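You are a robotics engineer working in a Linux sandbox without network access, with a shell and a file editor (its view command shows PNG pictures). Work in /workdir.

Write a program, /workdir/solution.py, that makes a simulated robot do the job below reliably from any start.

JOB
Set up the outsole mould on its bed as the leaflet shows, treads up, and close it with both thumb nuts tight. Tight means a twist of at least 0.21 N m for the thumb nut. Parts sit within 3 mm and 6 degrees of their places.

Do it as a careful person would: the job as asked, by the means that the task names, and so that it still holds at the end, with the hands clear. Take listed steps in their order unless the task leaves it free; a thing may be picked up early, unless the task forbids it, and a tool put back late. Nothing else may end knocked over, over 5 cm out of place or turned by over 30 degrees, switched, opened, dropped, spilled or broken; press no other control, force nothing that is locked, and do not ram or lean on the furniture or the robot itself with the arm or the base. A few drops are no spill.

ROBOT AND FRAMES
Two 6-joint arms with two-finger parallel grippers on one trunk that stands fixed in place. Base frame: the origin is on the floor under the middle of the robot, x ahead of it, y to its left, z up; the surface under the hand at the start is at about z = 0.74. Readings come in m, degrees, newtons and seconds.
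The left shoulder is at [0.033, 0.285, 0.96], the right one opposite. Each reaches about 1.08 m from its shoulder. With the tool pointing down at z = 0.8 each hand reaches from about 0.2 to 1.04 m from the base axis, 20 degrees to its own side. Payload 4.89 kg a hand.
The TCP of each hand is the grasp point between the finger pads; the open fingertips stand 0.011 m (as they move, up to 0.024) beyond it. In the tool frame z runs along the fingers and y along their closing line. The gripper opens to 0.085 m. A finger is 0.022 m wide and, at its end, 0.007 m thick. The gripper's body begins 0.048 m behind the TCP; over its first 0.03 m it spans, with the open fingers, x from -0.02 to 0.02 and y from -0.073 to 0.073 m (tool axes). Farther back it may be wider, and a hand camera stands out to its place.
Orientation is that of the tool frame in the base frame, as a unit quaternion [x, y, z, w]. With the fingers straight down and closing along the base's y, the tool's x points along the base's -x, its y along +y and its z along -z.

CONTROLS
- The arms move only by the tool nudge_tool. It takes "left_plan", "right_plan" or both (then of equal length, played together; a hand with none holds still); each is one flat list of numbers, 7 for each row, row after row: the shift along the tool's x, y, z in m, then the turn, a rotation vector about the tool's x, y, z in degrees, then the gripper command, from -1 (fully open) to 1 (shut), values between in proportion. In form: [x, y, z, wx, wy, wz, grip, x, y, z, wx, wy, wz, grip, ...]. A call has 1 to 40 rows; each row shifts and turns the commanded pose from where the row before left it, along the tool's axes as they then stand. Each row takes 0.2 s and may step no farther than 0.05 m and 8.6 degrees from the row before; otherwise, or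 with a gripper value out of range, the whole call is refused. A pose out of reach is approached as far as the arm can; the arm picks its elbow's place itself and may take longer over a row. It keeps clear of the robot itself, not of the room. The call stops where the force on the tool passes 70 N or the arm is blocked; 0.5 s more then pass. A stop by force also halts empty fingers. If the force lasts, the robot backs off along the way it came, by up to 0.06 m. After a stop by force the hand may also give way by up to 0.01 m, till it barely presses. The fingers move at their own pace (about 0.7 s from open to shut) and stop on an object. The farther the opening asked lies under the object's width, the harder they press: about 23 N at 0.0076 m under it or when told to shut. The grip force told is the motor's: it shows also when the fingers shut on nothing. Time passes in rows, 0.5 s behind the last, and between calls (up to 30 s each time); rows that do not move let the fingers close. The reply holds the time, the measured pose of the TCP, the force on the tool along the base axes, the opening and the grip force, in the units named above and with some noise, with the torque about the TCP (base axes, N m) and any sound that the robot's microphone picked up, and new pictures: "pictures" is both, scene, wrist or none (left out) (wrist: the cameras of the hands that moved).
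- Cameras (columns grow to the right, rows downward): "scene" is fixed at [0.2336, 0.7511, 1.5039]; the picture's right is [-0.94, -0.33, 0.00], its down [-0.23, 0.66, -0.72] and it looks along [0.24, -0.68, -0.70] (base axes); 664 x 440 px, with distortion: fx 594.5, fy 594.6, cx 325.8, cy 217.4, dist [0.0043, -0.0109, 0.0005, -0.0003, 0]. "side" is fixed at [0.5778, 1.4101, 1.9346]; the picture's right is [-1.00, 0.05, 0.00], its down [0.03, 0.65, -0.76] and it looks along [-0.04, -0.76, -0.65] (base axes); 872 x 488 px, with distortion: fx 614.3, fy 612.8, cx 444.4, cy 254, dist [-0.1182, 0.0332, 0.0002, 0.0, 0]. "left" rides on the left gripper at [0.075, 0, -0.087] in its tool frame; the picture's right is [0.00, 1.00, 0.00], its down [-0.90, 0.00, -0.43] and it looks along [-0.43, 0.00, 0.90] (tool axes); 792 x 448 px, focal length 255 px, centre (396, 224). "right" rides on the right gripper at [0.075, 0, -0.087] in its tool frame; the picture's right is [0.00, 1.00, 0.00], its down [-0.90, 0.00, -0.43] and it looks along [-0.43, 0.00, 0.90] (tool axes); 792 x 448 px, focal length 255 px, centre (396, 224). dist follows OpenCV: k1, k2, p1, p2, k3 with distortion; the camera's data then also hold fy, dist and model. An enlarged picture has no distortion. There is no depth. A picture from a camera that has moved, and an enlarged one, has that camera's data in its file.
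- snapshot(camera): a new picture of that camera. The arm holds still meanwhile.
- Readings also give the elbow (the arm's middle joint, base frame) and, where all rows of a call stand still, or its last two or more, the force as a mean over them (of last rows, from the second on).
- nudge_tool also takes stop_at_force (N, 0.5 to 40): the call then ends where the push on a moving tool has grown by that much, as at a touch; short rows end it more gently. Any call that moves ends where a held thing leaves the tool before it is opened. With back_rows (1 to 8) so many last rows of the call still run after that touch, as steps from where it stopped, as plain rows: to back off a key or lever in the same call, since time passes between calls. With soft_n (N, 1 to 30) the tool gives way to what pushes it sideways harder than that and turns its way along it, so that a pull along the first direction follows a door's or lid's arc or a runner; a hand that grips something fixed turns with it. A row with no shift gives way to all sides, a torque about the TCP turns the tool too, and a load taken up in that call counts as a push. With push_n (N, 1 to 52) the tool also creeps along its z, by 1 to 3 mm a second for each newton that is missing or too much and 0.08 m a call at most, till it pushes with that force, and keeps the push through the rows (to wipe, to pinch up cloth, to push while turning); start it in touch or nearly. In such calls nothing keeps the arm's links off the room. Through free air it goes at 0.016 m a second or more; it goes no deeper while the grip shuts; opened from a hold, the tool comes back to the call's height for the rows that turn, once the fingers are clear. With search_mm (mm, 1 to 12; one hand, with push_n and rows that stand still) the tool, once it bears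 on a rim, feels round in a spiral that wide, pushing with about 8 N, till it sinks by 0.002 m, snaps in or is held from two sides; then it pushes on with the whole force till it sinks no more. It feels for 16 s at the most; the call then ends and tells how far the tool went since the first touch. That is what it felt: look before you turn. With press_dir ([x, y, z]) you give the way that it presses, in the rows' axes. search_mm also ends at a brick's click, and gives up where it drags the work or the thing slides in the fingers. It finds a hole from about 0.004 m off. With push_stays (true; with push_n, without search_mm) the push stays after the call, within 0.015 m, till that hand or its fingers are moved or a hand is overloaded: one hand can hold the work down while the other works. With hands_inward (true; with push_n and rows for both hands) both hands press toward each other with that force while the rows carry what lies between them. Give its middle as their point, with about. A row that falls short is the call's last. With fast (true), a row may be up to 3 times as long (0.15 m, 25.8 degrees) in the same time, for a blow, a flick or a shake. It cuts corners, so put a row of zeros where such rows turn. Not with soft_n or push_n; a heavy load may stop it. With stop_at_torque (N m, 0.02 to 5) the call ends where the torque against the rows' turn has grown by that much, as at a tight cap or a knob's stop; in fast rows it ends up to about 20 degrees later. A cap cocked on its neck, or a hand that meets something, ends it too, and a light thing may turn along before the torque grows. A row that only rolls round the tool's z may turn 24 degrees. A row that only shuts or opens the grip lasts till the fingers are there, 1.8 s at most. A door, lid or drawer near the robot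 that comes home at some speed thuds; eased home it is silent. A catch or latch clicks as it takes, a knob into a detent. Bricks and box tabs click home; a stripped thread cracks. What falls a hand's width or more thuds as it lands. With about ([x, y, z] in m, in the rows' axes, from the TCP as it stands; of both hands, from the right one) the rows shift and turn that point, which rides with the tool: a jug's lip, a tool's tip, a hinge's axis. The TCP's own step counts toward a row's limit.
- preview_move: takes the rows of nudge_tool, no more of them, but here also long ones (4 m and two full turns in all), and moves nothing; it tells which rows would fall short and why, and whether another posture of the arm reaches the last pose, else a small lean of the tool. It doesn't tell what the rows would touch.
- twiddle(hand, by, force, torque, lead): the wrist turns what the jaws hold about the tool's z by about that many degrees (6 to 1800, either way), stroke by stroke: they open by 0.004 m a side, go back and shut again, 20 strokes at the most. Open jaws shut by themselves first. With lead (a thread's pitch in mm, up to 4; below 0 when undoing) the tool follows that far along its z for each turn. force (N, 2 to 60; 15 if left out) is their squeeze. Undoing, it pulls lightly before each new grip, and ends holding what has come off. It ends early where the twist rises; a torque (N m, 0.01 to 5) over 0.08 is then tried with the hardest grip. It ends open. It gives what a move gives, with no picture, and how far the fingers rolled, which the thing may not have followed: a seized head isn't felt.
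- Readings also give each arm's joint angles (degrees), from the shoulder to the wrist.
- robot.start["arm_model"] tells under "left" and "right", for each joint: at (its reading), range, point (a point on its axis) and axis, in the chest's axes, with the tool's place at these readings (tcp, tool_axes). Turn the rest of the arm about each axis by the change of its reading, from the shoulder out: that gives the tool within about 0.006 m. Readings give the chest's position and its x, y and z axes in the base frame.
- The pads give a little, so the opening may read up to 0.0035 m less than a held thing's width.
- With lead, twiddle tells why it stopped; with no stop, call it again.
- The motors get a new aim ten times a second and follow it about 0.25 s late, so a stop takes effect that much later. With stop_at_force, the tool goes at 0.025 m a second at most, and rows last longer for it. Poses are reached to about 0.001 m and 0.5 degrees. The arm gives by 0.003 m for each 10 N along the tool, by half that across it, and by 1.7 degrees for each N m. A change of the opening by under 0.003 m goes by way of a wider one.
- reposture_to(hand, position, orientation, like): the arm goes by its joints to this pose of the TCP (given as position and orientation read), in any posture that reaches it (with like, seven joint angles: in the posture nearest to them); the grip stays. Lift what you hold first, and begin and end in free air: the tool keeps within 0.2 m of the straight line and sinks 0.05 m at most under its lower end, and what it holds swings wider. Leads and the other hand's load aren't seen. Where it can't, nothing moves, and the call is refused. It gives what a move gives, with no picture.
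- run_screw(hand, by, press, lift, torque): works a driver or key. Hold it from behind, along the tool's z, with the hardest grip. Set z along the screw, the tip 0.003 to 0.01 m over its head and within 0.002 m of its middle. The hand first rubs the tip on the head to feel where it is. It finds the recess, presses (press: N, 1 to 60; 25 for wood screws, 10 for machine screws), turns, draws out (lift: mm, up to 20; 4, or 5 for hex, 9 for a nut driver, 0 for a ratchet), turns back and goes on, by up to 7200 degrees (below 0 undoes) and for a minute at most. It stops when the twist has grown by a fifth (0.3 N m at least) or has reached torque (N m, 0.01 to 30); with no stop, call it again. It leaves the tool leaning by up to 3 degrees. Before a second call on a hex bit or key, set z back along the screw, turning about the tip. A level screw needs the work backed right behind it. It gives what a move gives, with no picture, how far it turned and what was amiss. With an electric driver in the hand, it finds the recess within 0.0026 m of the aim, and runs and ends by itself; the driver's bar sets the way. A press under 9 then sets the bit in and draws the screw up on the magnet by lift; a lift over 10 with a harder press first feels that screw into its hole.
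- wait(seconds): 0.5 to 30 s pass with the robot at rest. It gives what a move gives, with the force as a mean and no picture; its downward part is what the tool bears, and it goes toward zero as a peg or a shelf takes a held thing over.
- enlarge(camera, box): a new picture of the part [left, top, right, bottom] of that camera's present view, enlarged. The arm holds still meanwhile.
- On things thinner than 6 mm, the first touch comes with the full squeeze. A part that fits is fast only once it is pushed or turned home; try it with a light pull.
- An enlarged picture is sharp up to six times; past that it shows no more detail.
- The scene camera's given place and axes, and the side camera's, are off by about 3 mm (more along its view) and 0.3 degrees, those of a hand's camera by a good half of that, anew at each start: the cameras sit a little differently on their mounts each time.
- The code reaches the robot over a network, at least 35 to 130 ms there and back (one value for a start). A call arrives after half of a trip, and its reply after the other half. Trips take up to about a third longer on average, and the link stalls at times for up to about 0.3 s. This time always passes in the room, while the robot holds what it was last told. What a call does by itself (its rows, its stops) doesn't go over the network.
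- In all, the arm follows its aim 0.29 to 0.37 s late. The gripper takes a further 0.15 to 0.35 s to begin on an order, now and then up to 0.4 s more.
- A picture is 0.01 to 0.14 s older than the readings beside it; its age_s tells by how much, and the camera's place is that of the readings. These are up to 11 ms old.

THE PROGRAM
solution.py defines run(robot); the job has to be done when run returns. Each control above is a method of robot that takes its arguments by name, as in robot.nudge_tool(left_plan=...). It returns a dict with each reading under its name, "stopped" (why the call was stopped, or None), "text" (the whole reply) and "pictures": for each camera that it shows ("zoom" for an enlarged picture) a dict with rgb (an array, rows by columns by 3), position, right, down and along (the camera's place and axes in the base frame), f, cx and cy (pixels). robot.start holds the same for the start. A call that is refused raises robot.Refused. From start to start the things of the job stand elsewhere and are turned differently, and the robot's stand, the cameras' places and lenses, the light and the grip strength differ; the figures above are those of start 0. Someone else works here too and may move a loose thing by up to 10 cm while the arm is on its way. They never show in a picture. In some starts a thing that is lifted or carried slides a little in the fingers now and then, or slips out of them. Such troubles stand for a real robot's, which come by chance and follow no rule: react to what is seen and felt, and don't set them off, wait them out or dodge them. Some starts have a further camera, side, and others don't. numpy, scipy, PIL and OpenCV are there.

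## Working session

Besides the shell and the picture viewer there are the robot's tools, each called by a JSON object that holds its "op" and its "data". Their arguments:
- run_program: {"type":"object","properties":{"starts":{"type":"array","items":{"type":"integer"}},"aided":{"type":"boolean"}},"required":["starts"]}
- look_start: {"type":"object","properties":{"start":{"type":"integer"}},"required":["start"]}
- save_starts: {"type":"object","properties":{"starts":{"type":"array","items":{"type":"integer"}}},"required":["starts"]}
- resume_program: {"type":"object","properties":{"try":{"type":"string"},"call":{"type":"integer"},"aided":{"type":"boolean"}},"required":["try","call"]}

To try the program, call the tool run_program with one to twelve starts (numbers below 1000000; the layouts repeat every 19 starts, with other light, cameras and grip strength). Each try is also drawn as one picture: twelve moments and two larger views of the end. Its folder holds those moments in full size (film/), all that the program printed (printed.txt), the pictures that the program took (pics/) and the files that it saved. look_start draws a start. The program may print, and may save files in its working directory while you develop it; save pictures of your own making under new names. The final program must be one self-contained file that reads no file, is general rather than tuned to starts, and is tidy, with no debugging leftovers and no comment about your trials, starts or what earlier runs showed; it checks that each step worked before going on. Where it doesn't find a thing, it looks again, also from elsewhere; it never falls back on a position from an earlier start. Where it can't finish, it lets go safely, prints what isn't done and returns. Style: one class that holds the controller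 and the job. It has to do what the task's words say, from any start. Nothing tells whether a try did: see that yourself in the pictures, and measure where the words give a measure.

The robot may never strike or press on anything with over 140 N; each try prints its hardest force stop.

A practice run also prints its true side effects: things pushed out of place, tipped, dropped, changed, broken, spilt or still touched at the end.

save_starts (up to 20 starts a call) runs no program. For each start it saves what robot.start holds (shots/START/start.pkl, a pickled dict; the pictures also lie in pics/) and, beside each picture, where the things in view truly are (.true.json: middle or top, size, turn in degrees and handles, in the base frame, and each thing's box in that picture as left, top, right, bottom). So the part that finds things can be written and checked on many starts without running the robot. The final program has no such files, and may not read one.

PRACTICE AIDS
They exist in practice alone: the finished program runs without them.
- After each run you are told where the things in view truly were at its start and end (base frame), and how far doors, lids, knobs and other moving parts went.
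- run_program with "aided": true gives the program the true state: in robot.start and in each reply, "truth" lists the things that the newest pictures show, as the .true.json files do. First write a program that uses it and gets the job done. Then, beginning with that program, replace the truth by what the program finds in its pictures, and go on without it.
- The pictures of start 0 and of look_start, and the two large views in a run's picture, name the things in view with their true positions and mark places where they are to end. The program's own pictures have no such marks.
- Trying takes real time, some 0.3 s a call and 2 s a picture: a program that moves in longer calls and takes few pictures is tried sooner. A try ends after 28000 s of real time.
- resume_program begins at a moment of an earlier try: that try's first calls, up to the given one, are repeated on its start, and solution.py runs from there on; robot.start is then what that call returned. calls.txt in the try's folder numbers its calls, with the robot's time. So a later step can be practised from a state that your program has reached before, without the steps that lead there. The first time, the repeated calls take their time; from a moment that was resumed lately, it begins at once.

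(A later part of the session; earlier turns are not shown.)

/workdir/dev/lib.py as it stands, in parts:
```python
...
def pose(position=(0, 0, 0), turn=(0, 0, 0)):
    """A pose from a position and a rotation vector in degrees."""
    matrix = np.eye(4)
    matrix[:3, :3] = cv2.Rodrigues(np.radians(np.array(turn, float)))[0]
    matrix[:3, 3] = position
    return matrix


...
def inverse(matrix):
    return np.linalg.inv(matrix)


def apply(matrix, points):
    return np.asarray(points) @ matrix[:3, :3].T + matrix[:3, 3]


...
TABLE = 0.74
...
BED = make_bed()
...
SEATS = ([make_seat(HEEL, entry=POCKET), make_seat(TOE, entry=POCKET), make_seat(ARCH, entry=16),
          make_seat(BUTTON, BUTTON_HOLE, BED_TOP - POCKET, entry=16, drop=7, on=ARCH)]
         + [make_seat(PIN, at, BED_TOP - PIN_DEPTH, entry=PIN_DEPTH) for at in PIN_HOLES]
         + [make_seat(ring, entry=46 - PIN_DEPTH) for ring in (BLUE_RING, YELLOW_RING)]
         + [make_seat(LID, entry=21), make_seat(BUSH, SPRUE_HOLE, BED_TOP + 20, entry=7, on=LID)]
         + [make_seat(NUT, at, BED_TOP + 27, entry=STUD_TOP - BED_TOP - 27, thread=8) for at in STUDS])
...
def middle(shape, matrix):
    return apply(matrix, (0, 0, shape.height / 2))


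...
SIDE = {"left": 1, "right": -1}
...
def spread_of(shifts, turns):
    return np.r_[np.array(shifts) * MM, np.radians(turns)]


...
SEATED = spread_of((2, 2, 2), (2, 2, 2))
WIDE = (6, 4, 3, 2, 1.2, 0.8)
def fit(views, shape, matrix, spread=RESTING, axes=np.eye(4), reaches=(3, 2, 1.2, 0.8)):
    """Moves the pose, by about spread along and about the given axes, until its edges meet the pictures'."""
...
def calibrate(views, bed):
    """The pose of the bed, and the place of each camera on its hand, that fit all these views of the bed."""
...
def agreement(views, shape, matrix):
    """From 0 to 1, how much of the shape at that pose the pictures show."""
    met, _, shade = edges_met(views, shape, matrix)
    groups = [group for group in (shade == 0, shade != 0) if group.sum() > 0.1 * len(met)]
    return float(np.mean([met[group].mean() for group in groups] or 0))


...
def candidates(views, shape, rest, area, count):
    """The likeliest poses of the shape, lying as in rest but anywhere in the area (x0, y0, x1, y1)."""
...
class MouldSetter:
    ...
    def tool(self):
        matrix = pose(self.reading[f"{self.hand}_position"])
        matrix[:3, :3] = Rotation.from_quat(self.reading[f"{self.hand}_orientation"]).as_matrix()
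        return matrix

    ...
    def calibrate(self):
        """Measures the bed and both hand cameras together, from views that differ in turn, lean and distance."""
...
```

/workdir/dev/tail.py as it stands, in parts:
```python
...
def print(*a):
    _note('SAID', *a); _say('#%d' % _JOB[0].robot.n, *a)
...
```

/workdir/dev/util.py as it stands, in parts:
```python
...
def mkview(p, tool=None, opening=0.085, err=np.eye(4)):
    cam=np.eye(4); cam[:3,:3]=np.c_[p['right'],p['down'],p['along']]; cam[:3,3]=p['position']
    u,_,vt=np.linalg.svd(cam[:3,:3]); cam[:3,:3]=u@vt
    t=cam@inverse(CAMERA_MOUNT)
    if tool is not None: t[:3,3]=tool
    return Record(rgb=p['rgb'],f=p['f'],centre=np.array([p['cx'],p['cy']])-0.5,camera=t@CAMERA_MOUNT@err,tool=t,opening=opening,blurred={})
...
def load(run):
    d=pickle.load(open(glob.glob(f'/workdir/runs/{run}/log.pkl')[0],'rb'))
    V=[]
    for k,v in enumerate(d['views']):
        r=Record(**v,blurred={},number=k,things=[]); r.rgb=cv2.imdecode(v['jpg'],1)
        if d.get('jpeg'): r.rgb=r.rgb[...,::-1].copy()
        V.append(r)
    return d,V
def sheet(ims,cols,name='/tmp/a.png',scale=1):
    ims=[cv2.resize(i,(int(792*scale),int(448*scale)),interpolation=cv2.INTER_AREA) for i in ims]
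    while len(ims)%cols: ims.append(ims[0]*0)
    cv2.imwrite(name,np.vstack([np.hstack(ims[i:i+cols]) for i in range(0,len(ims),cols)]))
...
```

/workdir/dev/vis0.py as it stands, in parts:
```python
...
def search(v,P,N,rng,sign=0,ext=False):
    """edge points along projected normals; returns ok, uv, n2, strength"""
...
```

{"op": "run_program", "data": {"starts": [1000,1001,1002,1003,1004,1005,1006,1007,1008,1009]}}

```text
start 1000: the program ran to its end; ended at 1245 s after 408 calls; force stops 0; side effects: none; picture: runs/022_start1000/film.png
truly, at the start (base frame, m): heel tread insert middle [0.75, -0.489, 0.748], turned 52.0 degrees; arch tread insert middle [0.469, -0.099, 0.748], turned -173.0 degrees; toe tread insert middle [0.788, -0.058, 0.748], turned 0.0 degrees; size button middle [0.432, -0.381, 0.75], turned -3.0 degrees; guide pin middle [0.643, -0.19, 0.763], turned 155.0 degrees; guide pin middle [0.817, -0.362, 0.763], turned -6.0 degrees; guide pin middle [0.604, -0.16, 0.763], turned 129.0 degrees; guide pin middle [0.529, -0.193, 0.763], turned -120.0 degrees; side ring middle [0.453, 0.267, 0.75], turned 84.0 degrees; side ring middle [0.59, 0.287, 0.75], turned 106.0 degrees; mould lid middle [0.891, 0.298, 0.757], turned 163.0 degrees; sprue bush middle [0.775, -0.172, 0.749], turned 141.0 degrees; thumb nut middle [0.772, 0.124, 0.748], turned -15.0 degrees; thumb nut middle [0.632, -0.379, 0.748], turned -166.0 degrees
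truly, at the end (base frame, m): heel tread insert middle [0.67, 0.056, 0.767], turned -88.0 degrees; arch tread insert middle [0.671, 0.0, 0.767], turned -90.0 degrees; toe tread insert middle [0.671, -0.055, 0.767], turned -89.0 degrees; size button middle [0.67, 0.0, 0.769], turned 41.0 degrees; guide pin middle [0.717, -0.078, 0.776], turned 124.0 degrees; guide pin middle [0.623, 0.078, 0.776], turned -8.0 degrees; guide pin middle [0.623, -0.078, 0.776], turned 55.0 degrees; guide pin middle [0.717, 0.079, 0.776], turned -105.0 degrees; side ring middle [0.639, -0.001, 0.775], turned -90.0 degrees; side ring middle [0.701, 0.0, 0.775], turned -90.0 degrees; mould lid middle [0.67, 0.0, 0.801], turned -90.0 degrees; sprue bush middle [0.67, 0.06, 0.795], turned 156.0 degrees; thumb nut middle [0.67, 0.118, 0.8], turned -80.0 degrees; thumb nut middle [0.67, -0.118, 0.8], turned -150.0 degrees; heel pod middle [0.595, 0.58, 0.747], turned -90.0 degrees; heel pod middle [0.6, 0.64, 0.747], turned -90.0 degrees
The mould is set up and closed.

start 1001: the program ran to its end; ended at 1257 s after 418 calls; force stops 0; side effects: none; picture: runs/022_start1001/film.png
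truly, at the start (base frame, m): heel tread insert middle [0.72, -0.138, 0.748], turned -96.0 degrees; arch tread insert middle [0.461, -0.452, 0.748], turned 31.0 degrees; toe tread insert middle [0.579, -0.519, 0.748], turned 122.0 degrees; size button middle [0.334, -0.113, 0.75], turned -178.0 degrees; guide pin middle [0.687, -0.363, 0.763], turned 29.0 degrees; guide pin middle [0.404, -0.124, 0.763], turned 130.0 degrees; guide pin middle [0.334, -0.192, 0.763], turned -170.0 degrees; guide pin middle [0.457, -0.165, 0.763], turned 136.0 degrees; side ring middle [0.4, 0.196, 0.75], turned 41.0 degrees; side ring middle [0.773, 0.432, 0.75], turned 176.0 degrees; mould lid middle [0.773, 0.226, 0.757], turned -179.0 degrees; sprue bush middle [0.511, -0.333, 0.749], turned 161.0 degrees; thumb nut middle [0.662, -0.496, 0.748], turned -90.0 degrees; thumb nut middle [0.464, -0.071, 0.748], turned 22.0 degrees; leaflet middle [0.879, -0.07, 0.873], turned -90.0 degrees; trial outsole middle [0.865, -0.389, 0.744], turned -4.0 degrees
truly, at the end (base frame, m): heel tread insert middle [0.57, 0.055, 0.767], turned -90.0 degrees; arch tread insert middle [0.57, 0.001, 0.767], turned -90.0 degrees; toe tread insert middle [0.571, -0.056, 0.767], turned -90.0 degrees; size button middle [0.57, 0.001, 0.769], turned 174.0 degrees; guide pin middle [0.523, -0.078, 0.776], turned 58.0 degrees; guide pin middle [0.523, 0.078, 0.776], turned 162.0 degrees; guide pin middle [0.617, -0.078, 0.776], turned 145.0 degrees; guide pin middle [0.617, 0.078, 0.776], turned 149.0 degrees; side ring middle [0.539, -0.001, 0.775], turned -90.0 degrees; side ring middle [0.601, -0.001, 0.775], turned -90.0 degrees; mould lid middle [0.57, 0.0, 0.801], turned -90.0 degrees; sprue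 bush middle [0.571, 0.06, 0.795], turned -168.0 degrees; thumb nut middle [0.57, -0.118, 0.8], turned -25.0 degrees; thumb nut middle [0.57, 0.118, 0.8], turned -11.0 degrees; heel pod middle [0.495, 0.58, 0.747], turned -90.0 degrees; light module middle [0.565, 0.565, 0.747], turned -82.0 degrees
The mould is set up and closed.

start 1002: the program ran to its end; ended at 1072 s after 380 calls; force stops 0; side effects: none; picture: runs/022_start1002/film.png
truly, at the start (base frame, m): heel tread insert middle [0.465, -0.105, 0.748], turned -105.0 degrees; arch tread insert middle [0.512, -0.371, 0.748], turned 125.0 degrees; toe tread insert middle [0.447, -0.492, 0.748], turned -171.0 degrees; size button middle [0.747, -0.125, 0.75], turned 13.0 degrees; guide pin middle [0.686, -0.203, 0.763], turned 91.0 degrees; guide pin middle [0.726, -0.386, 0.763], turned -15.0 degrees; guide pin middle [0.766, -0.429, 0.763], turned 14.0 degrees; guide pin middle [0.464, -0.173, 0.763], turned 60.0 degrees; side ring middle [0.462, 0.258, 0.75], turned 82.0 degrees; side ring middle [0.661, 0.256, 0.75], turned -84.0 degrees; mould lid middle [0.845, 0.322, 0.757], turned -122.0 degrees; sprue bush middle [0.644, -0.547, 0.749], turned 144.0 degrees; thumb nut middle [0.518, -0.256, 0.748], turned -77.0 degrees; thumb nut middle [0.605, -0.225, 0.748], turned 116.0 degrees; trial outsole middle [0.916, -0.439, 0.744], turned -4.0 degrees; trial outsole middle [0.916, -0.539, 0.744], turned 5.0 degrees
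truly, at the end (base frame, m): heel tread insert middle [0.621, 0.005, 0.767], turned -90.0 degrees; arch tread insert middle [0.621, -0.049, 0.767], turned -90.0 degrees; toe tread insert middle [0.621, -0.105, 0.767], turned -90.0 degrees; size button middle [0.62, -0.048, 0.769], turned 11.0 degrees; guide pin middle [0.573, -0.128, 0.776], turned 16.0 degrees; guide pin middle [0.667, -0.128, 0.776], turned -13.0 degrees; guide pin middle [0.573, 0.028, 0.776], turned 44.0 degrees; guide pin middle [0.667, 0.028, 0.776], turned 75.0 degrees; side ring middle [0.589, -0.05, 0.775], turned -90.0 degrees; side ring middle [0.651, -0.051, 0.775], turned -90.0 degrees; mould lid middle [0.62, -0.05, 0.801], turned -90.0 degrees; sprue bush middle [0.621, 0.01, 0.795], turned -111.0 degrees; thumb nut middle [0.62, 0.068, 0.8], turned -68.0 degrees; thumb nut middle [0.62, -0.168, 0.8], turned 135.0 degrees; heel pod middle [0.545, 0.53, 0.747], turned -90.0 degrees; heel pod middle [0.55, 0.59, 0.747], turned -90.0 degrees
The mould is set up and closed.

start 1003: the program ran to its end; ended at 1389 s after 512 calls; force stops 0; side effects: none; picture: runs/022_start1003/film.png
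truly, at the start (base frame, m): heel tread insert middle [0.459, -0.017, 0.748], turned 178.0 degrees; arch tread insert middle [0.574, -0.493, 0.748], turned 48.0 degrees; toe tread insert middle [0.317, -0.225, 0.748], turned 134.0 degrees; size button middle [0.73, -0.098, 0.75], turned -152.0 degrees; guide pin middle [0.331, -0.374, 0.763], turned -164.0 degrees; guide pin middle [0.724, 0.038, 0.763], turned -35.0 degrees; guide pin middle [0.708, -0.186, 0.763], turned -67.0 degrees; guide pin middle [0.746, -0.337, 0.763], turned -149.0 degrees; side ring middle [0.361, 0.126, 0.75], turned 46.0 degrees; side ring middle [0.574, 0.279, 0.75], turned 66.0 degrees; mould lid middle [0.763, 0.319, 0.757], turned -93.0 degrees; sprue bush middle [0.534, -0.406, 0.749], turned -106.0 degrees; thumb nut middle [0.558, -0.286, 0.748], turned 168.0 degrees; thumb nut middle [0.486, -0.198, 0.748], turned 18.0 degrees; trial outsole middle [0.866, -0.389, 0.744], turned -4.0 degrees; trial outsole middle [0.866, -0.489, 0.744], turned 5.0 degrees
truly, at the end (base frame, m): heel tread insert middle [0.57, 0.056, 0.767], turned -90.0 degrees; arch tread insert middle [0.571, 0.003, 0.767], turned -90.0 degrees; toe tread insert middle [0.571, -0.055, 0.767], turned -90.0 degrees; size button middle [0.57, 0.003, 0.769], turned -140.0 degrees; guide pin middle [0.523, 0.079, 0.776], turned -169.0 degrees; guide pin middle [0.617, 0.079, 0.776], turned -27.0 degrees; guide pin middle [0.617, -0.077, 0.776], turned -98.0 degrees; guide pin middle [0.523, -0.077, 0.776], turned -121.0 degrees; side ring middle [0.539, 0.001, 0.775], turned -90.0 degrees; side ring middle [0.601, 0.001, 0.775], turned -90.0 degrees; mould lid middle [0.57, 0.001, 0.801], turned -90.0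 degrees; sprue bush middle [0.571, 0.061, 0.795], turned 66.0 degrees; thumb nut middle [0.57, 0.118, 0.8], turned 170.0 degrees; thumb nut middle [0.57, -0.118, 0.8], turned -41.0 degrees; heel pod middle [0.495, 0.58, 0.747], turned -90.0 degrees; light module middle [0.565, 0.565, 0.747], turned -82.0 degrees
Looking again: the yellow side ring slipped out of the fingers.
Looking again: the sprue bush slipped out of the fingers.
The mould is set up and closed.

start 1004: the program ran to its end; ended at 1662 s after 608 calls; force stops 0; side effects: none; picture: runs/022_start1004/film.png
truly, at the start (base frame, m): heel tread insert middle [0.81, -0.505, 0.748], turned 131.0 degrees; arch tread insert middle [0.631, -0.427, 0.748], turned 20.0 degrees; toe tread insert middle [0.575, -0.302, 0.748], turned -73.0 degrees; size button middle [0.478, -0.23, 0.75], turned -146.0 degrees; guide pin middle [0.518, -0.144, 0.763], turned -68.0 degrees; guide pin middle [0.43, -0.326, 0.763], turned 123.0 degrees; guide pin middle [0.787, -0.389, 0.763], turned 178.0 degrees; guide pin middle [0.823, -0.302, 0.763], turned 132.0 degrees; side ring middle [0.549, 0.19, 0.75], turned 107.0 degrees; side ring middle [0.68, 0.15, 0.75], turned -101.0 degrees; mould lid middle [0.854, 0.222, 0.757], turned -71.0 degrees; sprue bush middle [0.611, -0.579, 0.749], turned -11.0 degrees; thumb nut middle [0.651, -0.328, 0.748], turned -159.0 degrees; thumb nut middle [0.463, -0.504, 0.748], turned 161.0 degrees
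truly, at the end (base frame, m): heel tread insert middle [0.67, -0.044, 0.767], turned -90.0 degrees; arch tread insert middle [0.67, -0.1, 0.767], turned -90.0 degrees; toe tread insert middle [0.671, -0.155, 0.767], turned -90.0 degrees; size button middle [0.669, -0.1, 0.769], turned -130.0 degrees; guide pin middle [0.717, -0.178, 0.776], turned -111.0 degrees; guide pin middle [0.623, -0.022, 0.776], turned 146.0 degrees; guide pin middle [0.623, -0.178, 0.776], turned 124.0 degrees; guide pin middle [0.717, -0.022, 0.776], turned 146.0 degrees; side ring middle [0.639, -0.1, 0.775], turned -90.0 degrees; side ring middle [0.701, -0.1, 0.775], turned -90.0 degrees; mould lid middle [0.67, -0.101, 0.801], turned -90.0 degrees; sprue bush middle [0.669, -0.042, 0.795], turned 64.0 degrees; thumb nut middle [0.67, -0.218, 0.8], turned 148.0 degrees; thumb nut middle [0.67, 0.018, 0.8], turned -164.0 degrees; heel pod middle [0.595, 0.48, 0.747], turned -90.0 degrees; heel pod middle [0.6, 0.54, 0.747], turned -90.0 degrees
Looking again: the heel insert slipped out of the fingers.
Looking again: the heel insert slipped out of the fingers.
Looking again: the blue side ring slipped out of the fingers.
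The mould is set up and closed.

start 1005: the program ran to its end; ended at 1110 s after 386 calls; force stops 0; side effects: none; picture: runs/022_start1005/film.png
truly, at the start (base frame, m): heel tread insert middle [0.483, -0.239, 0.748], turned 16.0 degrees; arch tread insert middle [0.331, -0.272, 0.748], turned 5.0 degrees; toe tread insert middle [0.426, -0.427, 0.748], turned -52.0 degrees; size button middle [0.569, -0.359, 0.75], turned -64.0 degrees; guide pin middle [0.47, -0.072, 0.746], turned 107.0 degrees; guide pin middle [0.392, -0.025, 0.763], turned 58.0 degrees; guide pin middle [0.668, -0.225, 0.763], turned -140.0 degrees; guide pin middle [0.702, -0.544, 0.763], turned -20.0 degrees; side ring middle [0.383, 0.309, 0.75], turned 110.0 degrees; side ring middle [0.524, 0.228, 0.75], turned -94.0 degrees; mould lid middle [0.799, 0.271, 0.757], turned -128.0 degrees; sprue bush middle [0.696, -0.088, 0.749], turned -43.0 degrees; thumb nut middle [0.398, -0.12, 0.748], turned 163.0 degrees; thumb nut middle [0.655, -0.381, 0.748], turned -157.0 degrees; trial outsole middle [0.865, -0.439, 0.744], turned -4.0 degrees; leaflet middle [0.853, -0.119, 0.873], turned -98.0 degrees
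truly, at the end (base frame, m): heel tread insert middle [0.57, 0.006, 0.767], turned -90.0 degrees; arch tread insert middle [0.57, -0.05, 0.767], turned -90.0 degrees; toe tread insert middle [0.571, -0.105, 0.767], turned -90.0 degrees; size button middle [0.569, -0.05, 0.769], turned -31.0 degrees; guide pin middle [0.523, -0.128, 0.776], turned 108.0 degrees; guide pin middle [0.617, 0.028, 0.776], turned 59.0 degrees; guide pin middle [0.617, -0.128, 0.776], turned -170.0 degrees; guide pin middle [0.523, 0.028, 0.776], turned 85.0 degrees; side ring middle [0.539, -0.05, 0.775], turned -90.0 degrees; side ring middle [0.601, -0.05, 0.775], turned -90.0 degrees; mould lid middle [0.571, -0.05, 0.801], turned -90.0 degrees; sprue bush middle [0.571, 0.01, 0.795], turned -42.0 degrees; thumb nut middle [0.57, 0.068, 0.8], turned 136.0 degrees; thumb nut middle [0.57, -0.168, 0.8], turned -159.0 degrees; heel pod middle [0.495, 0.53, 0.747], turned -90.0 degrees; heel pod middle [0.5, 0.59, 0.747], turned -90.0 degrees
The mould is set up and closed.

start 1006: the program ran to its end; ended at 1122 s after 393 calls; force stops 0; side effects: none; picture: runs/022_start1006/film.png
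truly, at the start (base frame, m): heel tread insert middle [0.76, -0.519, 0.748], turned 19.0 degrees; arch tread insert middle [0.382, -0.319, 0.748], turned -55.0 degrees; toe tread insert middle [0.553, -0.515, 0.748], turned 153.0 degrees; size button middle [0.71, -0.058, 0.75], turned 100.0 degrees; guide pin middle [0.471, 0.02, 0.763], turned -165.0 degrees; guide pin middle [0.648, -0.202, 0.763], turned 55.0 degrees; guide pin middle [0.608, -0.329, 0.763], turned -29.0 degrees; guide pin middle [0.548, -0.385, 0.763], turned -30.0 degrees; side ring middle [0.443, 0.141, 0.75], turned -9.0 degrees; side ring middle [0.635, 0.218, 0.75], turned -81.0 degrees; mould lid middle [0.865, 0.256, 0.757], turned 114.0 degrees; sprue bush middle [0.556, -0.281, 0.749], turned 102.0 degrees; thumb nut middle [0.756, -0.02, 0.748], turned -162.0 degrees; thumb nut middle [0.768, -0.234, 0.748], turned 0.0 degrees; arch support middle [0.695, 0.505, 0.747], turned -97.0 degrees; light module middle [0.615, 0.515, 0.747], turned -82.0 degrees
truly, at the end (base frame, m): heel tread insert middle [0.621, 0.005, 0.767], turned -90.0 degrees; arch tread insert middle [0.621, -0.05, 0.767], turned -90.0 degrees; toe tread insert middle [0.62, -0.105, 0.767], turned -90.0 degrees; size button middle [0.62, -0.05, 0.769], turned 117.0 degrees; guide pin middle [0.667, -0.128, 0.776], turned 134.0 degrees; guide pin middle [0.573, -0.128, 0.776], turned -18.0 degrees; guide pin middle [0.573, 0.028, 0.776], turned -14.0 degrees; guide pin middle [0.667, 0.028, 0.776], turned 15.0 degrees; side ring middle [0.589, -0.05, 0.775], turned -90.0 degrees; side ring middle [0.651, -0.049, 0.775], turned -90.0 degrees; mould lid middle [0.62, -0.05, 0.801], turned -90.0 degrees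; sprue bush middle [0.619, 0.01, 0.795], turned 116.0 degrees; thumb nut middle [0.62, 0.068, 0.8], turned -174.0 degrees; thumb nut middle [0.62, -0.168, 0.8], turned -42.0 degrees; heel pod middle [0.545, 0.53, 0.747], turned -90.0 degrees; heel pod middle [0.55, 0.59, 0.747], turned -90.0 degrees
The mould is set up and closed.

start 1007: the program ran to its end; ended at 1258 s after 403 calls; force stops 0; side effects: none; picture: runs/022_start1007/film.png
truly, at the start (base frame, m): heel tread insert middle [0.383, -0.089, 0.748], turned -128.0 degrees; arch tread insert middle [0.529, -0.3, 0.748], turned -95.0 degrees; toe tread insert middle [0.374, -0.45, 0.748], turned -14.0 degrees; size button middle [0.719, -0.097, 0.75], turned 171.0 degrees; guide pin middle [0.484, -0.039, 0.763], turned 42.0 degrees; guide pin middle [0.665, -0.321, 0.763], turned 28.0 degrees; guide pin middle [0.68, -0.379, 0.763], turned 44.0 degrees; guide pin middle [0.733, -0.25, 0.763], turned -146.0 degrees; side ring middle [0.352, 0.132, 0.75], turned 139.0 degrees; side ring middle [0.59, 0.259, 0.75], turned -120.0 degrees; mould lid middle [0.789, 0.318, 0.757], turned 103.0 degrees; sprue bush middle [0.418, -0.2, 0.749], turned 7.0 degrees; thumb nut middle [0.682, -0.191, 0.748], turned -12.0 degrees; thumb nut middle [0.448, -0.266, 0.748], turned 47.0 degrees; leaflet middle [0.879, -0.07, 0.873], turned -90.0 degrees
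truly, at the end (base frame, m): heel tread insert middle [0.57, 0.055, 0.767], turned -90.0 degrees; arch tread insert middle [0.571, 0.001, 0.767], turned -90.0 degrees; size button middle [0.57, 0.002, 0.769], turned -175.0 degrees; guide pin middle [0.523, -0.078, 0.776], turned 72.0 degrees; guide pin middle [0.617, -0.078, 0.776], turned -1.0 degrees; guide pin middle [0.523, 0.078, 0.776], turned 74.0 degrees; guide pin middle [0.617, 0.078, 0.776], turned -116.0 degrees; side ring middle [0.539, 0.0, 0.775], turned -90.0 degrees; side ring middle [0.601, 0.0, 0.775], turned -90.0 degrees; mould lid middle [0.57, -0.001, 0.801], turned -90.0 degrees; sprue bush middle [0.571, 0.06, 0.795], turned 22.0 degrees; thumb nut middle [0.57, -0.118, 0.8], turned -45.0 degrees; thumb nut middle [0.57, 0.118, 0.8], turned 30.0 degrees; heel pod middle [0.495, 0.58, 0.747], turned -90.0 degrees; light module middle [0.565, 0.565, 0.747], turned -82.0 degrees; heel pod middle [0.5, 0.64, 0.747], turned -90.0 degrees
The mould is set up and closed.

start 1008: the program ran to its end; ended at 1331 s after 432 calls; force stops 0; side effects: none; picture: runs/022_start1008/film.png
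truly, at the start (base frame, m): heel tread insert middle [0.561, -0.146, 0.748], turned 91.0 degrees; arch tread insert middle [0.635, -0.332, 0.748], turned 97.0 degrees; toe tread insert middle [0.898, -0.336, 0.748], turned 15.0 degrees; size button middle [0.879, -0.424, 0.75], turned 88.0 degrees; guide pin middle [0.688, -0.037, 0.763], turned -156.0 degrees; guide pin middle [0.612, -0.194, 0.763], turned -13.0 degrees; guide pin middle [0.829, -0.178, 0.763], turned 25.0 degrees; guide pin middle [0.905, -0.211, 0.763], turned -166.0 degrees; side ring middle [0.548, 0.105, 0.75], turned 45.0 degrees; side ring middle [0.782, 0.345, 0.75], turned -99.0 degrees; mould lid middle [0.994, 0.316, 0.757], turned 136.0 degrees; sprue bush middle [0.722, -0.488, 0.749], turned 122.0 degrees; thumb nut middle [0.692, -0.435, 0.748], turned -146.0 degrees; thumb nut middle [0.913, -0.119, 0.748], turned 95.0 degrees; trial outsole middle [1.066, -0.389, 0.744], turned -4.0 degrees
truly, at the end (base frame, m): heel tread insert middle [0.77, 0.056, 0.767], turned -90.0 degrees; arch tread insert middle [0.771, 0.0, 0.767], turned -90.0 degrees; toe tread insert middle [0.771, -0.055, 0.767], turned -90.0 degrees; size button middle [0.771, 0.0, 0.769], turned 140.0 degrees; guide pin middle [0.723, -0.078, 0.776], turned -141.0 degrees; guide pin middle [0.817, 0.078, 0.776], turned 17.0 degrees; guide pin middle [0.723, 0.078, 0.776], turned 10.0 degrees; guide pin middle [0.817, -0.078, 0.776], turned 179.0 degrees; side ring middle [0.739, 0.0, 0.775], turned -90.0 degrees; side ring middle [0.801, 0.0, 0.775], turned -90.0 degrees; mould lid middle [0.77, 0.001, 0.801], turned -90.0 degrees; sprue bush middle [0.77, 0.061, 0.795], turned -133.0 degrees; thumb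 nut middle [0.77, -0.118, 0.8], turned -112.0 degrees; thumb nut middle [0.77, 0.118, 0.8], turned 58.0 degrees
The mould is set up and closed.

start 1009: the program ran to its end; ended at 1128 s after 380 calls; force stops 0; side effects: none; picture: runs/022_start1009/film.png
truly, at the start (base frame, m): heel tread insert middle [0.755, -0.278, 0.748], turned -148.0 degrees; arch tread insert middle [0.746, -0.452, 0.748], turned -103.0 degrees; toe tread insert middle [0.518, -0.415, 0.748], turned 153.0 degrees; size button middle [0.612, -0.309, 0.75], turned -113.0 degrees; guide pin middle [0.527, -0.136, 0.763], turned -7.0 degrees; guide pin middle [0.487, -0.009, 0.763], turned -175.0 degrees; guide pin middle [0.524, 0.05, 0.763], turned -49.0 degrees; guide pin middle [0.502, -0.197, 0.763], turned -165.0 degrees; side ring middle [0.407, 0.287, 0.75], turned -98.0 degrees; side ring middle [0.761, 0.197, 0.75], turned -91.0 degrees; mould lid middle [0.908, 0.352, 0.757], turned 76.0 degrees; sprue bush middle [0.754, -0.171, 0.749], turned 76.0 degrees; thumb nut middle [0.543, -0.334, 0.748], turned -7.0 degrees; thumb nut middle [0.405, -0.091, 0.748], turned -39.0 degrees
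truly, at the end (base frame, m): heel tread insert middle [0.62, 0.056, 0.767], turned -90.0 degrees; arch tread insert middle [0.621, 0.0, 0.767], turned -90.0 degrees; toe tread insert middle [0.621, -0.056, 0.767], turned -90.0 degrees; size button middle [0.62, 0.0, 0.769], turned -83.0 degrees; guide pin middle [0.573, -0.078, 0.776], turned 9.0 degrees; guide pin middle [0.667, 0.078, 0.776], turned -169.0 degrees; guide pin middle [0.573, 0.078, 0.776], turned -49.0 degrees; guide pin middle [0.667, -0.078, 0.776], turned 148.0 degrees; side ring middle [0.589, -0.001, 0.775], turned -90.0 degrees; side ring middle [0.652, 0.0, 0.775], turned -90.0 degrees; mould lid middle [0.62, 0.0, 0.801], turned -90.0 degrees; sprue bush middle [0.62, 0.06, 0.795], turned 91.0 degrees; thumb nut middle [0.62, -0.118, 0.8], turned -14.0 degrees; thumb nut middle [0.62, 0.118, 0.8], turned -95.0 degrees; heel pod middle [0.545, 0.58, 0.747], turned -90.0 degrees; heel pod middle [0.55, 0.64, 0.747], turned -90.0 degrees
The mould is set up and closed.
```

```bash
cd /workdir/runs; ls 022_start1007; ls 022_start1007/pics | head -4; ls 022_start1007/pics | wc -l; sed -n '1,3p;250,256p' 022_start1007/calls.txt | cut -c1-250; grep -n twiddle 022_start1007/calls.txt | cut -c1-300; cat 022_start1007/printed.txt
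```

```text
calls.txt
film
film.png
pics
printed.txt
solution.py
000_left.json
000_left.png
000_right.json
000_right.png
264
1 2.3 s nudge_tool
2 4.7 s nudge_tool
3 4.8 s enlarge
250 495.1 s enlarge
251 503.1 s nudge_tool
252 505.1 s nudge_tool
253 505.2 s enlarge
254 507.5 s nudge_tool
255 511.5 s nudge_tool
256 512.8 s nudge_tool
291:291 648.1 s twiddle
309:309 746.7 s twiddle
319:319 835.5 s twiddle
329:329 920.1 s twiddle
341:341 1003.6 s twiddle
353:353 1084.8 s twiddle
365:365 1171.1 s twiddle
377:377 1210.0 s twiddle
389:389 1238.0 s twiddle
The mould is set up and closed.
```

```bash
cd /workdir; cat > dev/t50.py <<'E'
"""sheet of the first review picture (before the lid) and the last picture of each unaided try"""
import sys,glob,cv2,re,numpy as np,json
out=[]
for run in sys.argv[1:]:
    calls=[l.split()[-1] for l in open(f'/workdir/runs/{run}/calls.txt')]
    P=sorted(glob.glob(f'/workdir/runs/{run}/pics/*zoom.png'))
    J=[json.load(open(p[:-3]+'json')) for p in P]
    # triples of consecutive whole-bed views: nudge, enlarge x3 with nothing else
    last=P[-2]; end=np.array(J[-2]['position'])
    c=[p for p,j in zip(P[:-3],J) if abs(j['f']/J[-2]['f']-1)<0.25 and abs(j['position'][2]-end[2])<0.004]
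    print(run,[re.search(r'(\d+)_zoom',p)[1] for p in c])
    out+=[cv2.imread(c[-1] if c else last),cv2.imread(last)]
ims=[cv2.resize(i,(475,269),interpolation=cv2.INTER_AREA) for i in out]
while len(ims)%4: ims.append(ims[0]*0)
cv2.imwrite('/tmp/a.png',np.vstack([np.hstack(ims[i:i+4]) for i in range(0,len(ims),4)]))
E
python3 dev/t50.py $(cd runs; ls -d 022_*)
```

```text
022_start1000 ['008', '027', '296', '301']
022_start1001 ['009', '028', '310', '322']
022_start1002 ['009', '028', '279', '284']
022_start1003 ['009', '028', '327', '351']
022_start1004 ['008', '025', '515', '520']
022_start1005 ['008', '027', '300']
022_start1006 ['009', '028', '288', '308']
022_start1007 ['008', '027', '240', '278']
022_start1008 ['009', '104', '289']
022_start1009 ['009', '028', '296']
```

View /tmp/a.png

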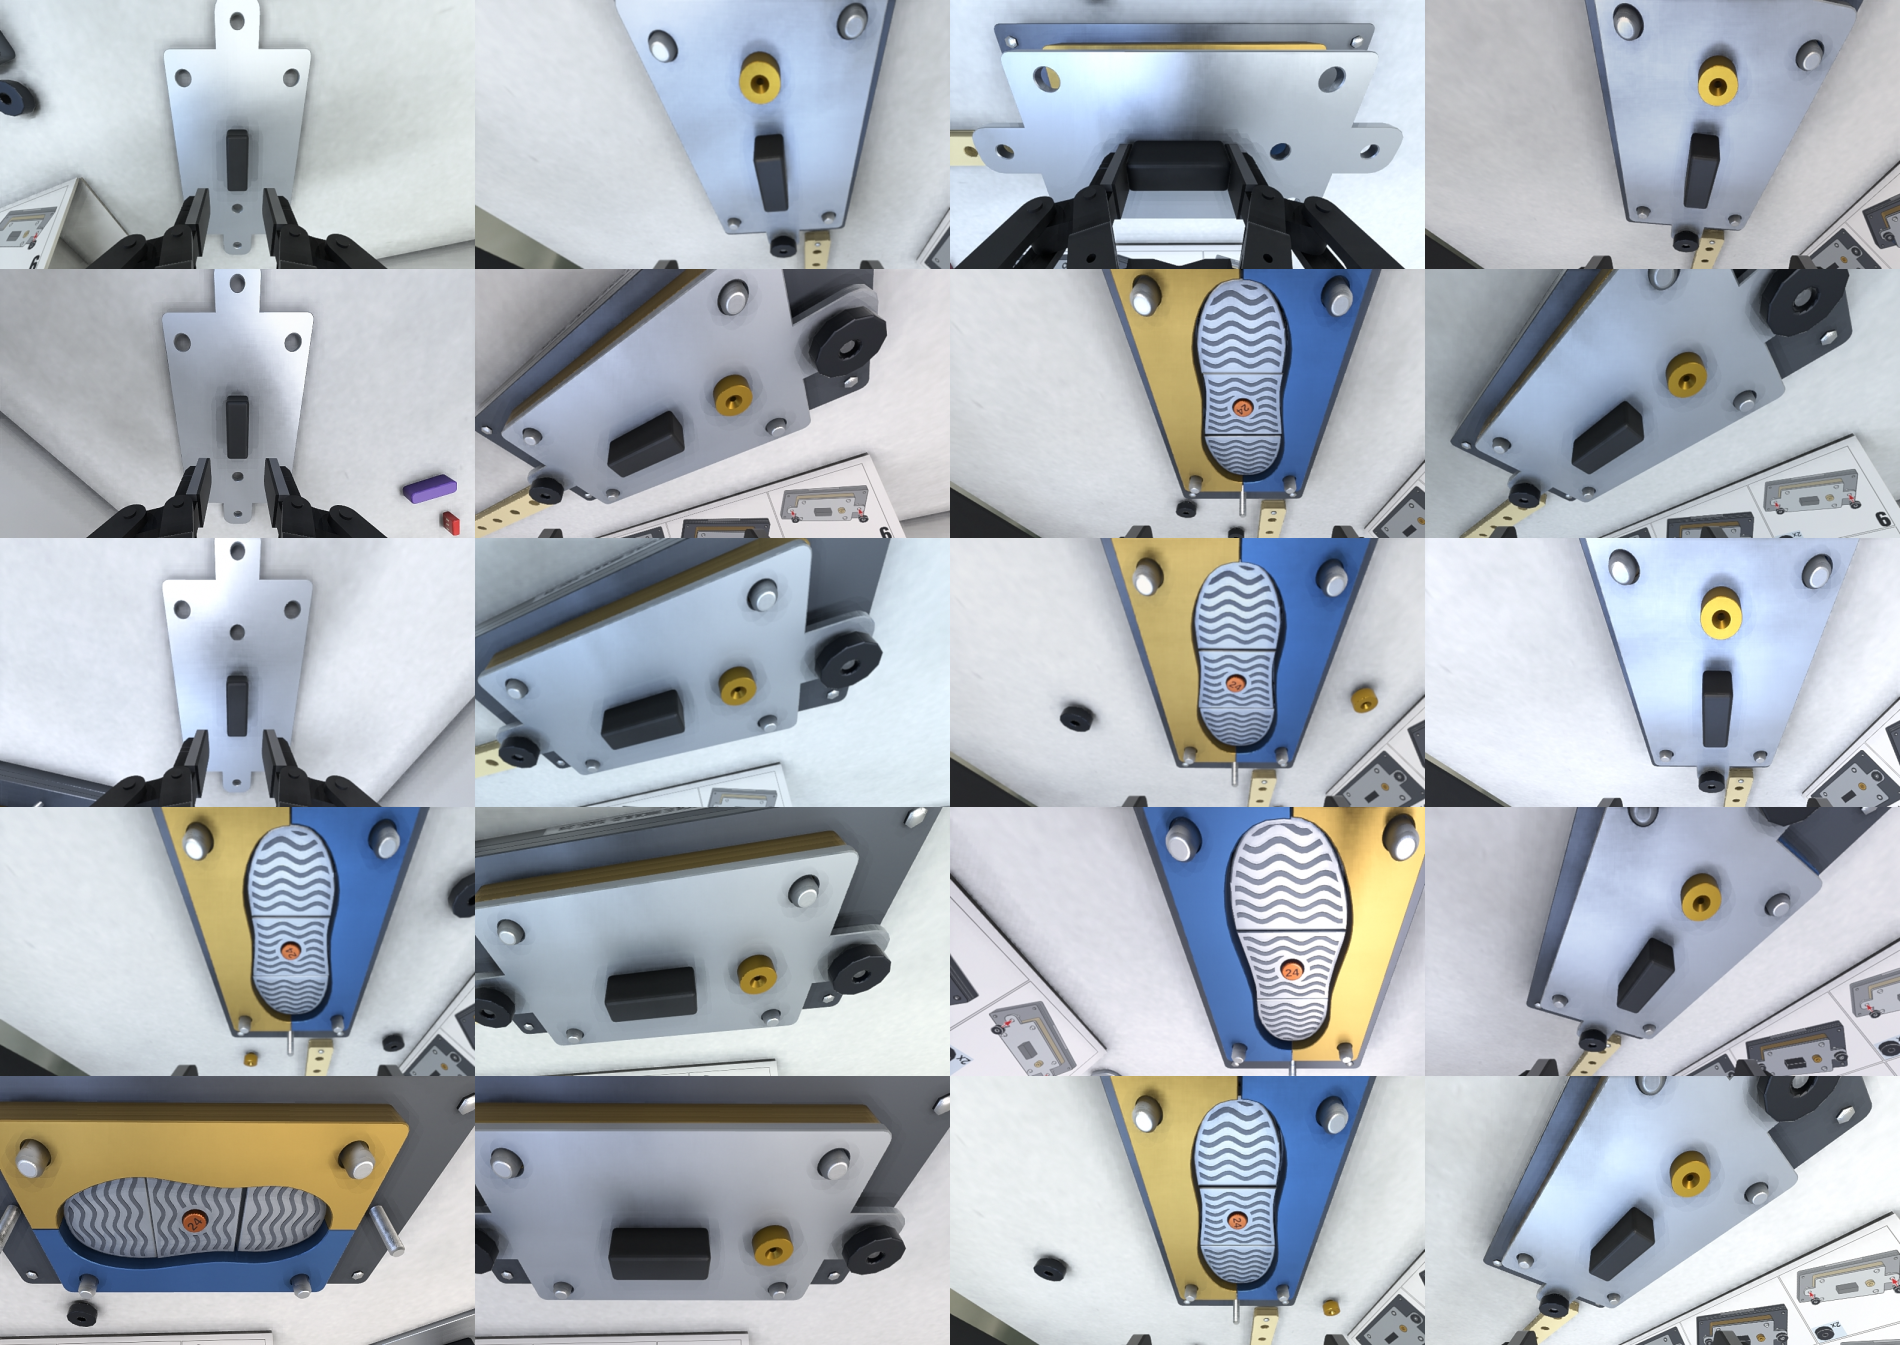

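```bash
cd /workdir/dev; export PYTHONPATH=.:$PYTHONPATH; cat > t51.py <<'E'
"""unaided tries: find the review pictures before the lid, measure the inner parts against the bed in them"""
from util import *
import sys,re
from PIL import Image
ims=[]
for run in sys.argv[2:]:
    calls=[l.split()[-1] for l in open(f'/workdir/runs/{run}/calls.txt')]
    P=sorted(glob.glob(f'/workdir/runs/{run}/pics/*zoom.png'))
    def V(p):
        j=json.load(open(p[:-3]+'json')); j['rgb']=np.array(Image.open(p).convert('RGB')); v=mkview(j); v.things=[]; v.name=p[-12:-9]; return v
    tw=calls.index('twiddle')
    # bed from the first picture
    v0=V(P[0]); gs=[fit([v0],BED,g,spread_of((20,20,5),(0.01,0.01,30)),reaches=WIDE) for g in candidates([v0],BED,pose((0,0,TABLE)),(0.35,-0.35,1.0,0.35),3)]
    bed=max(gs,key=lambda g:agreement([v0],BED,g))
    cal=[V(p) for p in P[1:15]]
    for v in cal: v.hand='left'
    cal=[v for v in cal]
    half=[k for k in range(1,14) if int(cal[k].name)-int(cal[k-1].name)>2]
    for v in cal[half[0]:]: v.hand='right'
    bed,mounts=calibrate(cal,bed)
    best=None
    for p in P[::-1]:
        if int(p[-12:-9])>tw: continue
        v=V(p); sc=[]
        for h in SIDE:
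            v.camera=v.tool@mounts[h]
            sc.append((min(agreement([v],s.shape,fit([v],s.shape,bed@s.pose)) for s in SEATS[:3]),h))
        if max(sc)[0]>0.5:
            v.camera=v.tool@mounts[max(sc)[1]]; best=(best or [])+[v]
            if len(best)==3: break
    txt=[]
    for s in SEATS[:4]:
        m=fit(best,s.shape,bed@s.pose,SEATED); d=(inverse(bed)@m)[:3,3]-s.pose[:3,3]
        d=apply(inverse(bed),middle(s.shape,m))-middle(s.shape,s.pose)
        txt.append('%s %s'%(s.shape.name[:4],np.round(d*1e3,1)))
    print(run[-4:],[v.name for v in best],*txt,flush=True); ims.append(best[1].rgb[...,::-1])
sheet(ims,int(sys.argv[1]),scale=0.45)
E
OMP_NUM_THREADS=1 timeout 550 python3 t51.py 4 $(cd ../runs; ls -d 022_*)
```

```text
1000 ['298', '296', '294'] heel [-1.1  0.2  0.7] toe  [-0.4  0.8  1.3] arch [0.  0.8 1.5] size [0.1 0.7 1.1]
1001 ['312', '310', '308'] heel [-1.1  1.8  3.3] toe  [-2.   2.1  3. ] arch [-2.   1.6  2.5] size [-1.9  1.8  0.9]
1002 ['281', '279', '277'] heel [-0.1 -1.6 -2.6] toe  [-1.9 -1.9  0.4] arch [-2.2 -1.5  0.8] size [-1.1 -1.3 -1.1]
1003 ['353', '351', '349'] heel [-0.6  0.4 -0.9] toe  [-1.   0.7  0.5] arch [-2.2  1.3  0.7] size [-2.1  1.  -0.2]
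1004 ['517', '515', '513'] heel [-1.1  1.4  0.8] toe  [-1.3  1.6  1.7] arch [-0.5  0.8  1.2] size [-1.  -0.   0.6]
1005 ['302', '300', '298'] heel [ 0.2 -1.3  0.9] toe  [-0.  -0.7  1.4] arch [ 0.5 -1.5  1.2] size [ 0.6 -1.8  0.8]
1006 ['310', '308', '306'] heel [-0.2  0.5  0.6] toe  [ 0.  -0.3  0.3] arch [0.3 0.2 0.6] size [0.1 0.2 0.9]
1007 ['281', '278', '276'] heel [-0.2 -1.1  2. ] toe  [-0.9 -0.5  1.6] arch [-0.9 -1.1  2.3] size [-0.2 -0.2  0.6]
1008 ['291', '289', '287'] heel [-2.2  1.1 -2. ] toe  [ 0.5  0.9 -0.9] arch [ 0.5  1.9 -1.3] size [ 0.7  1.5 -1.2]
1009 ['298', '296', '294'] heel [0.7 0.7 0.7] toe  [1.4 1.1 0.7] arch [1.7 1.2 0.7] size [1.5 1.3 0.8]
```

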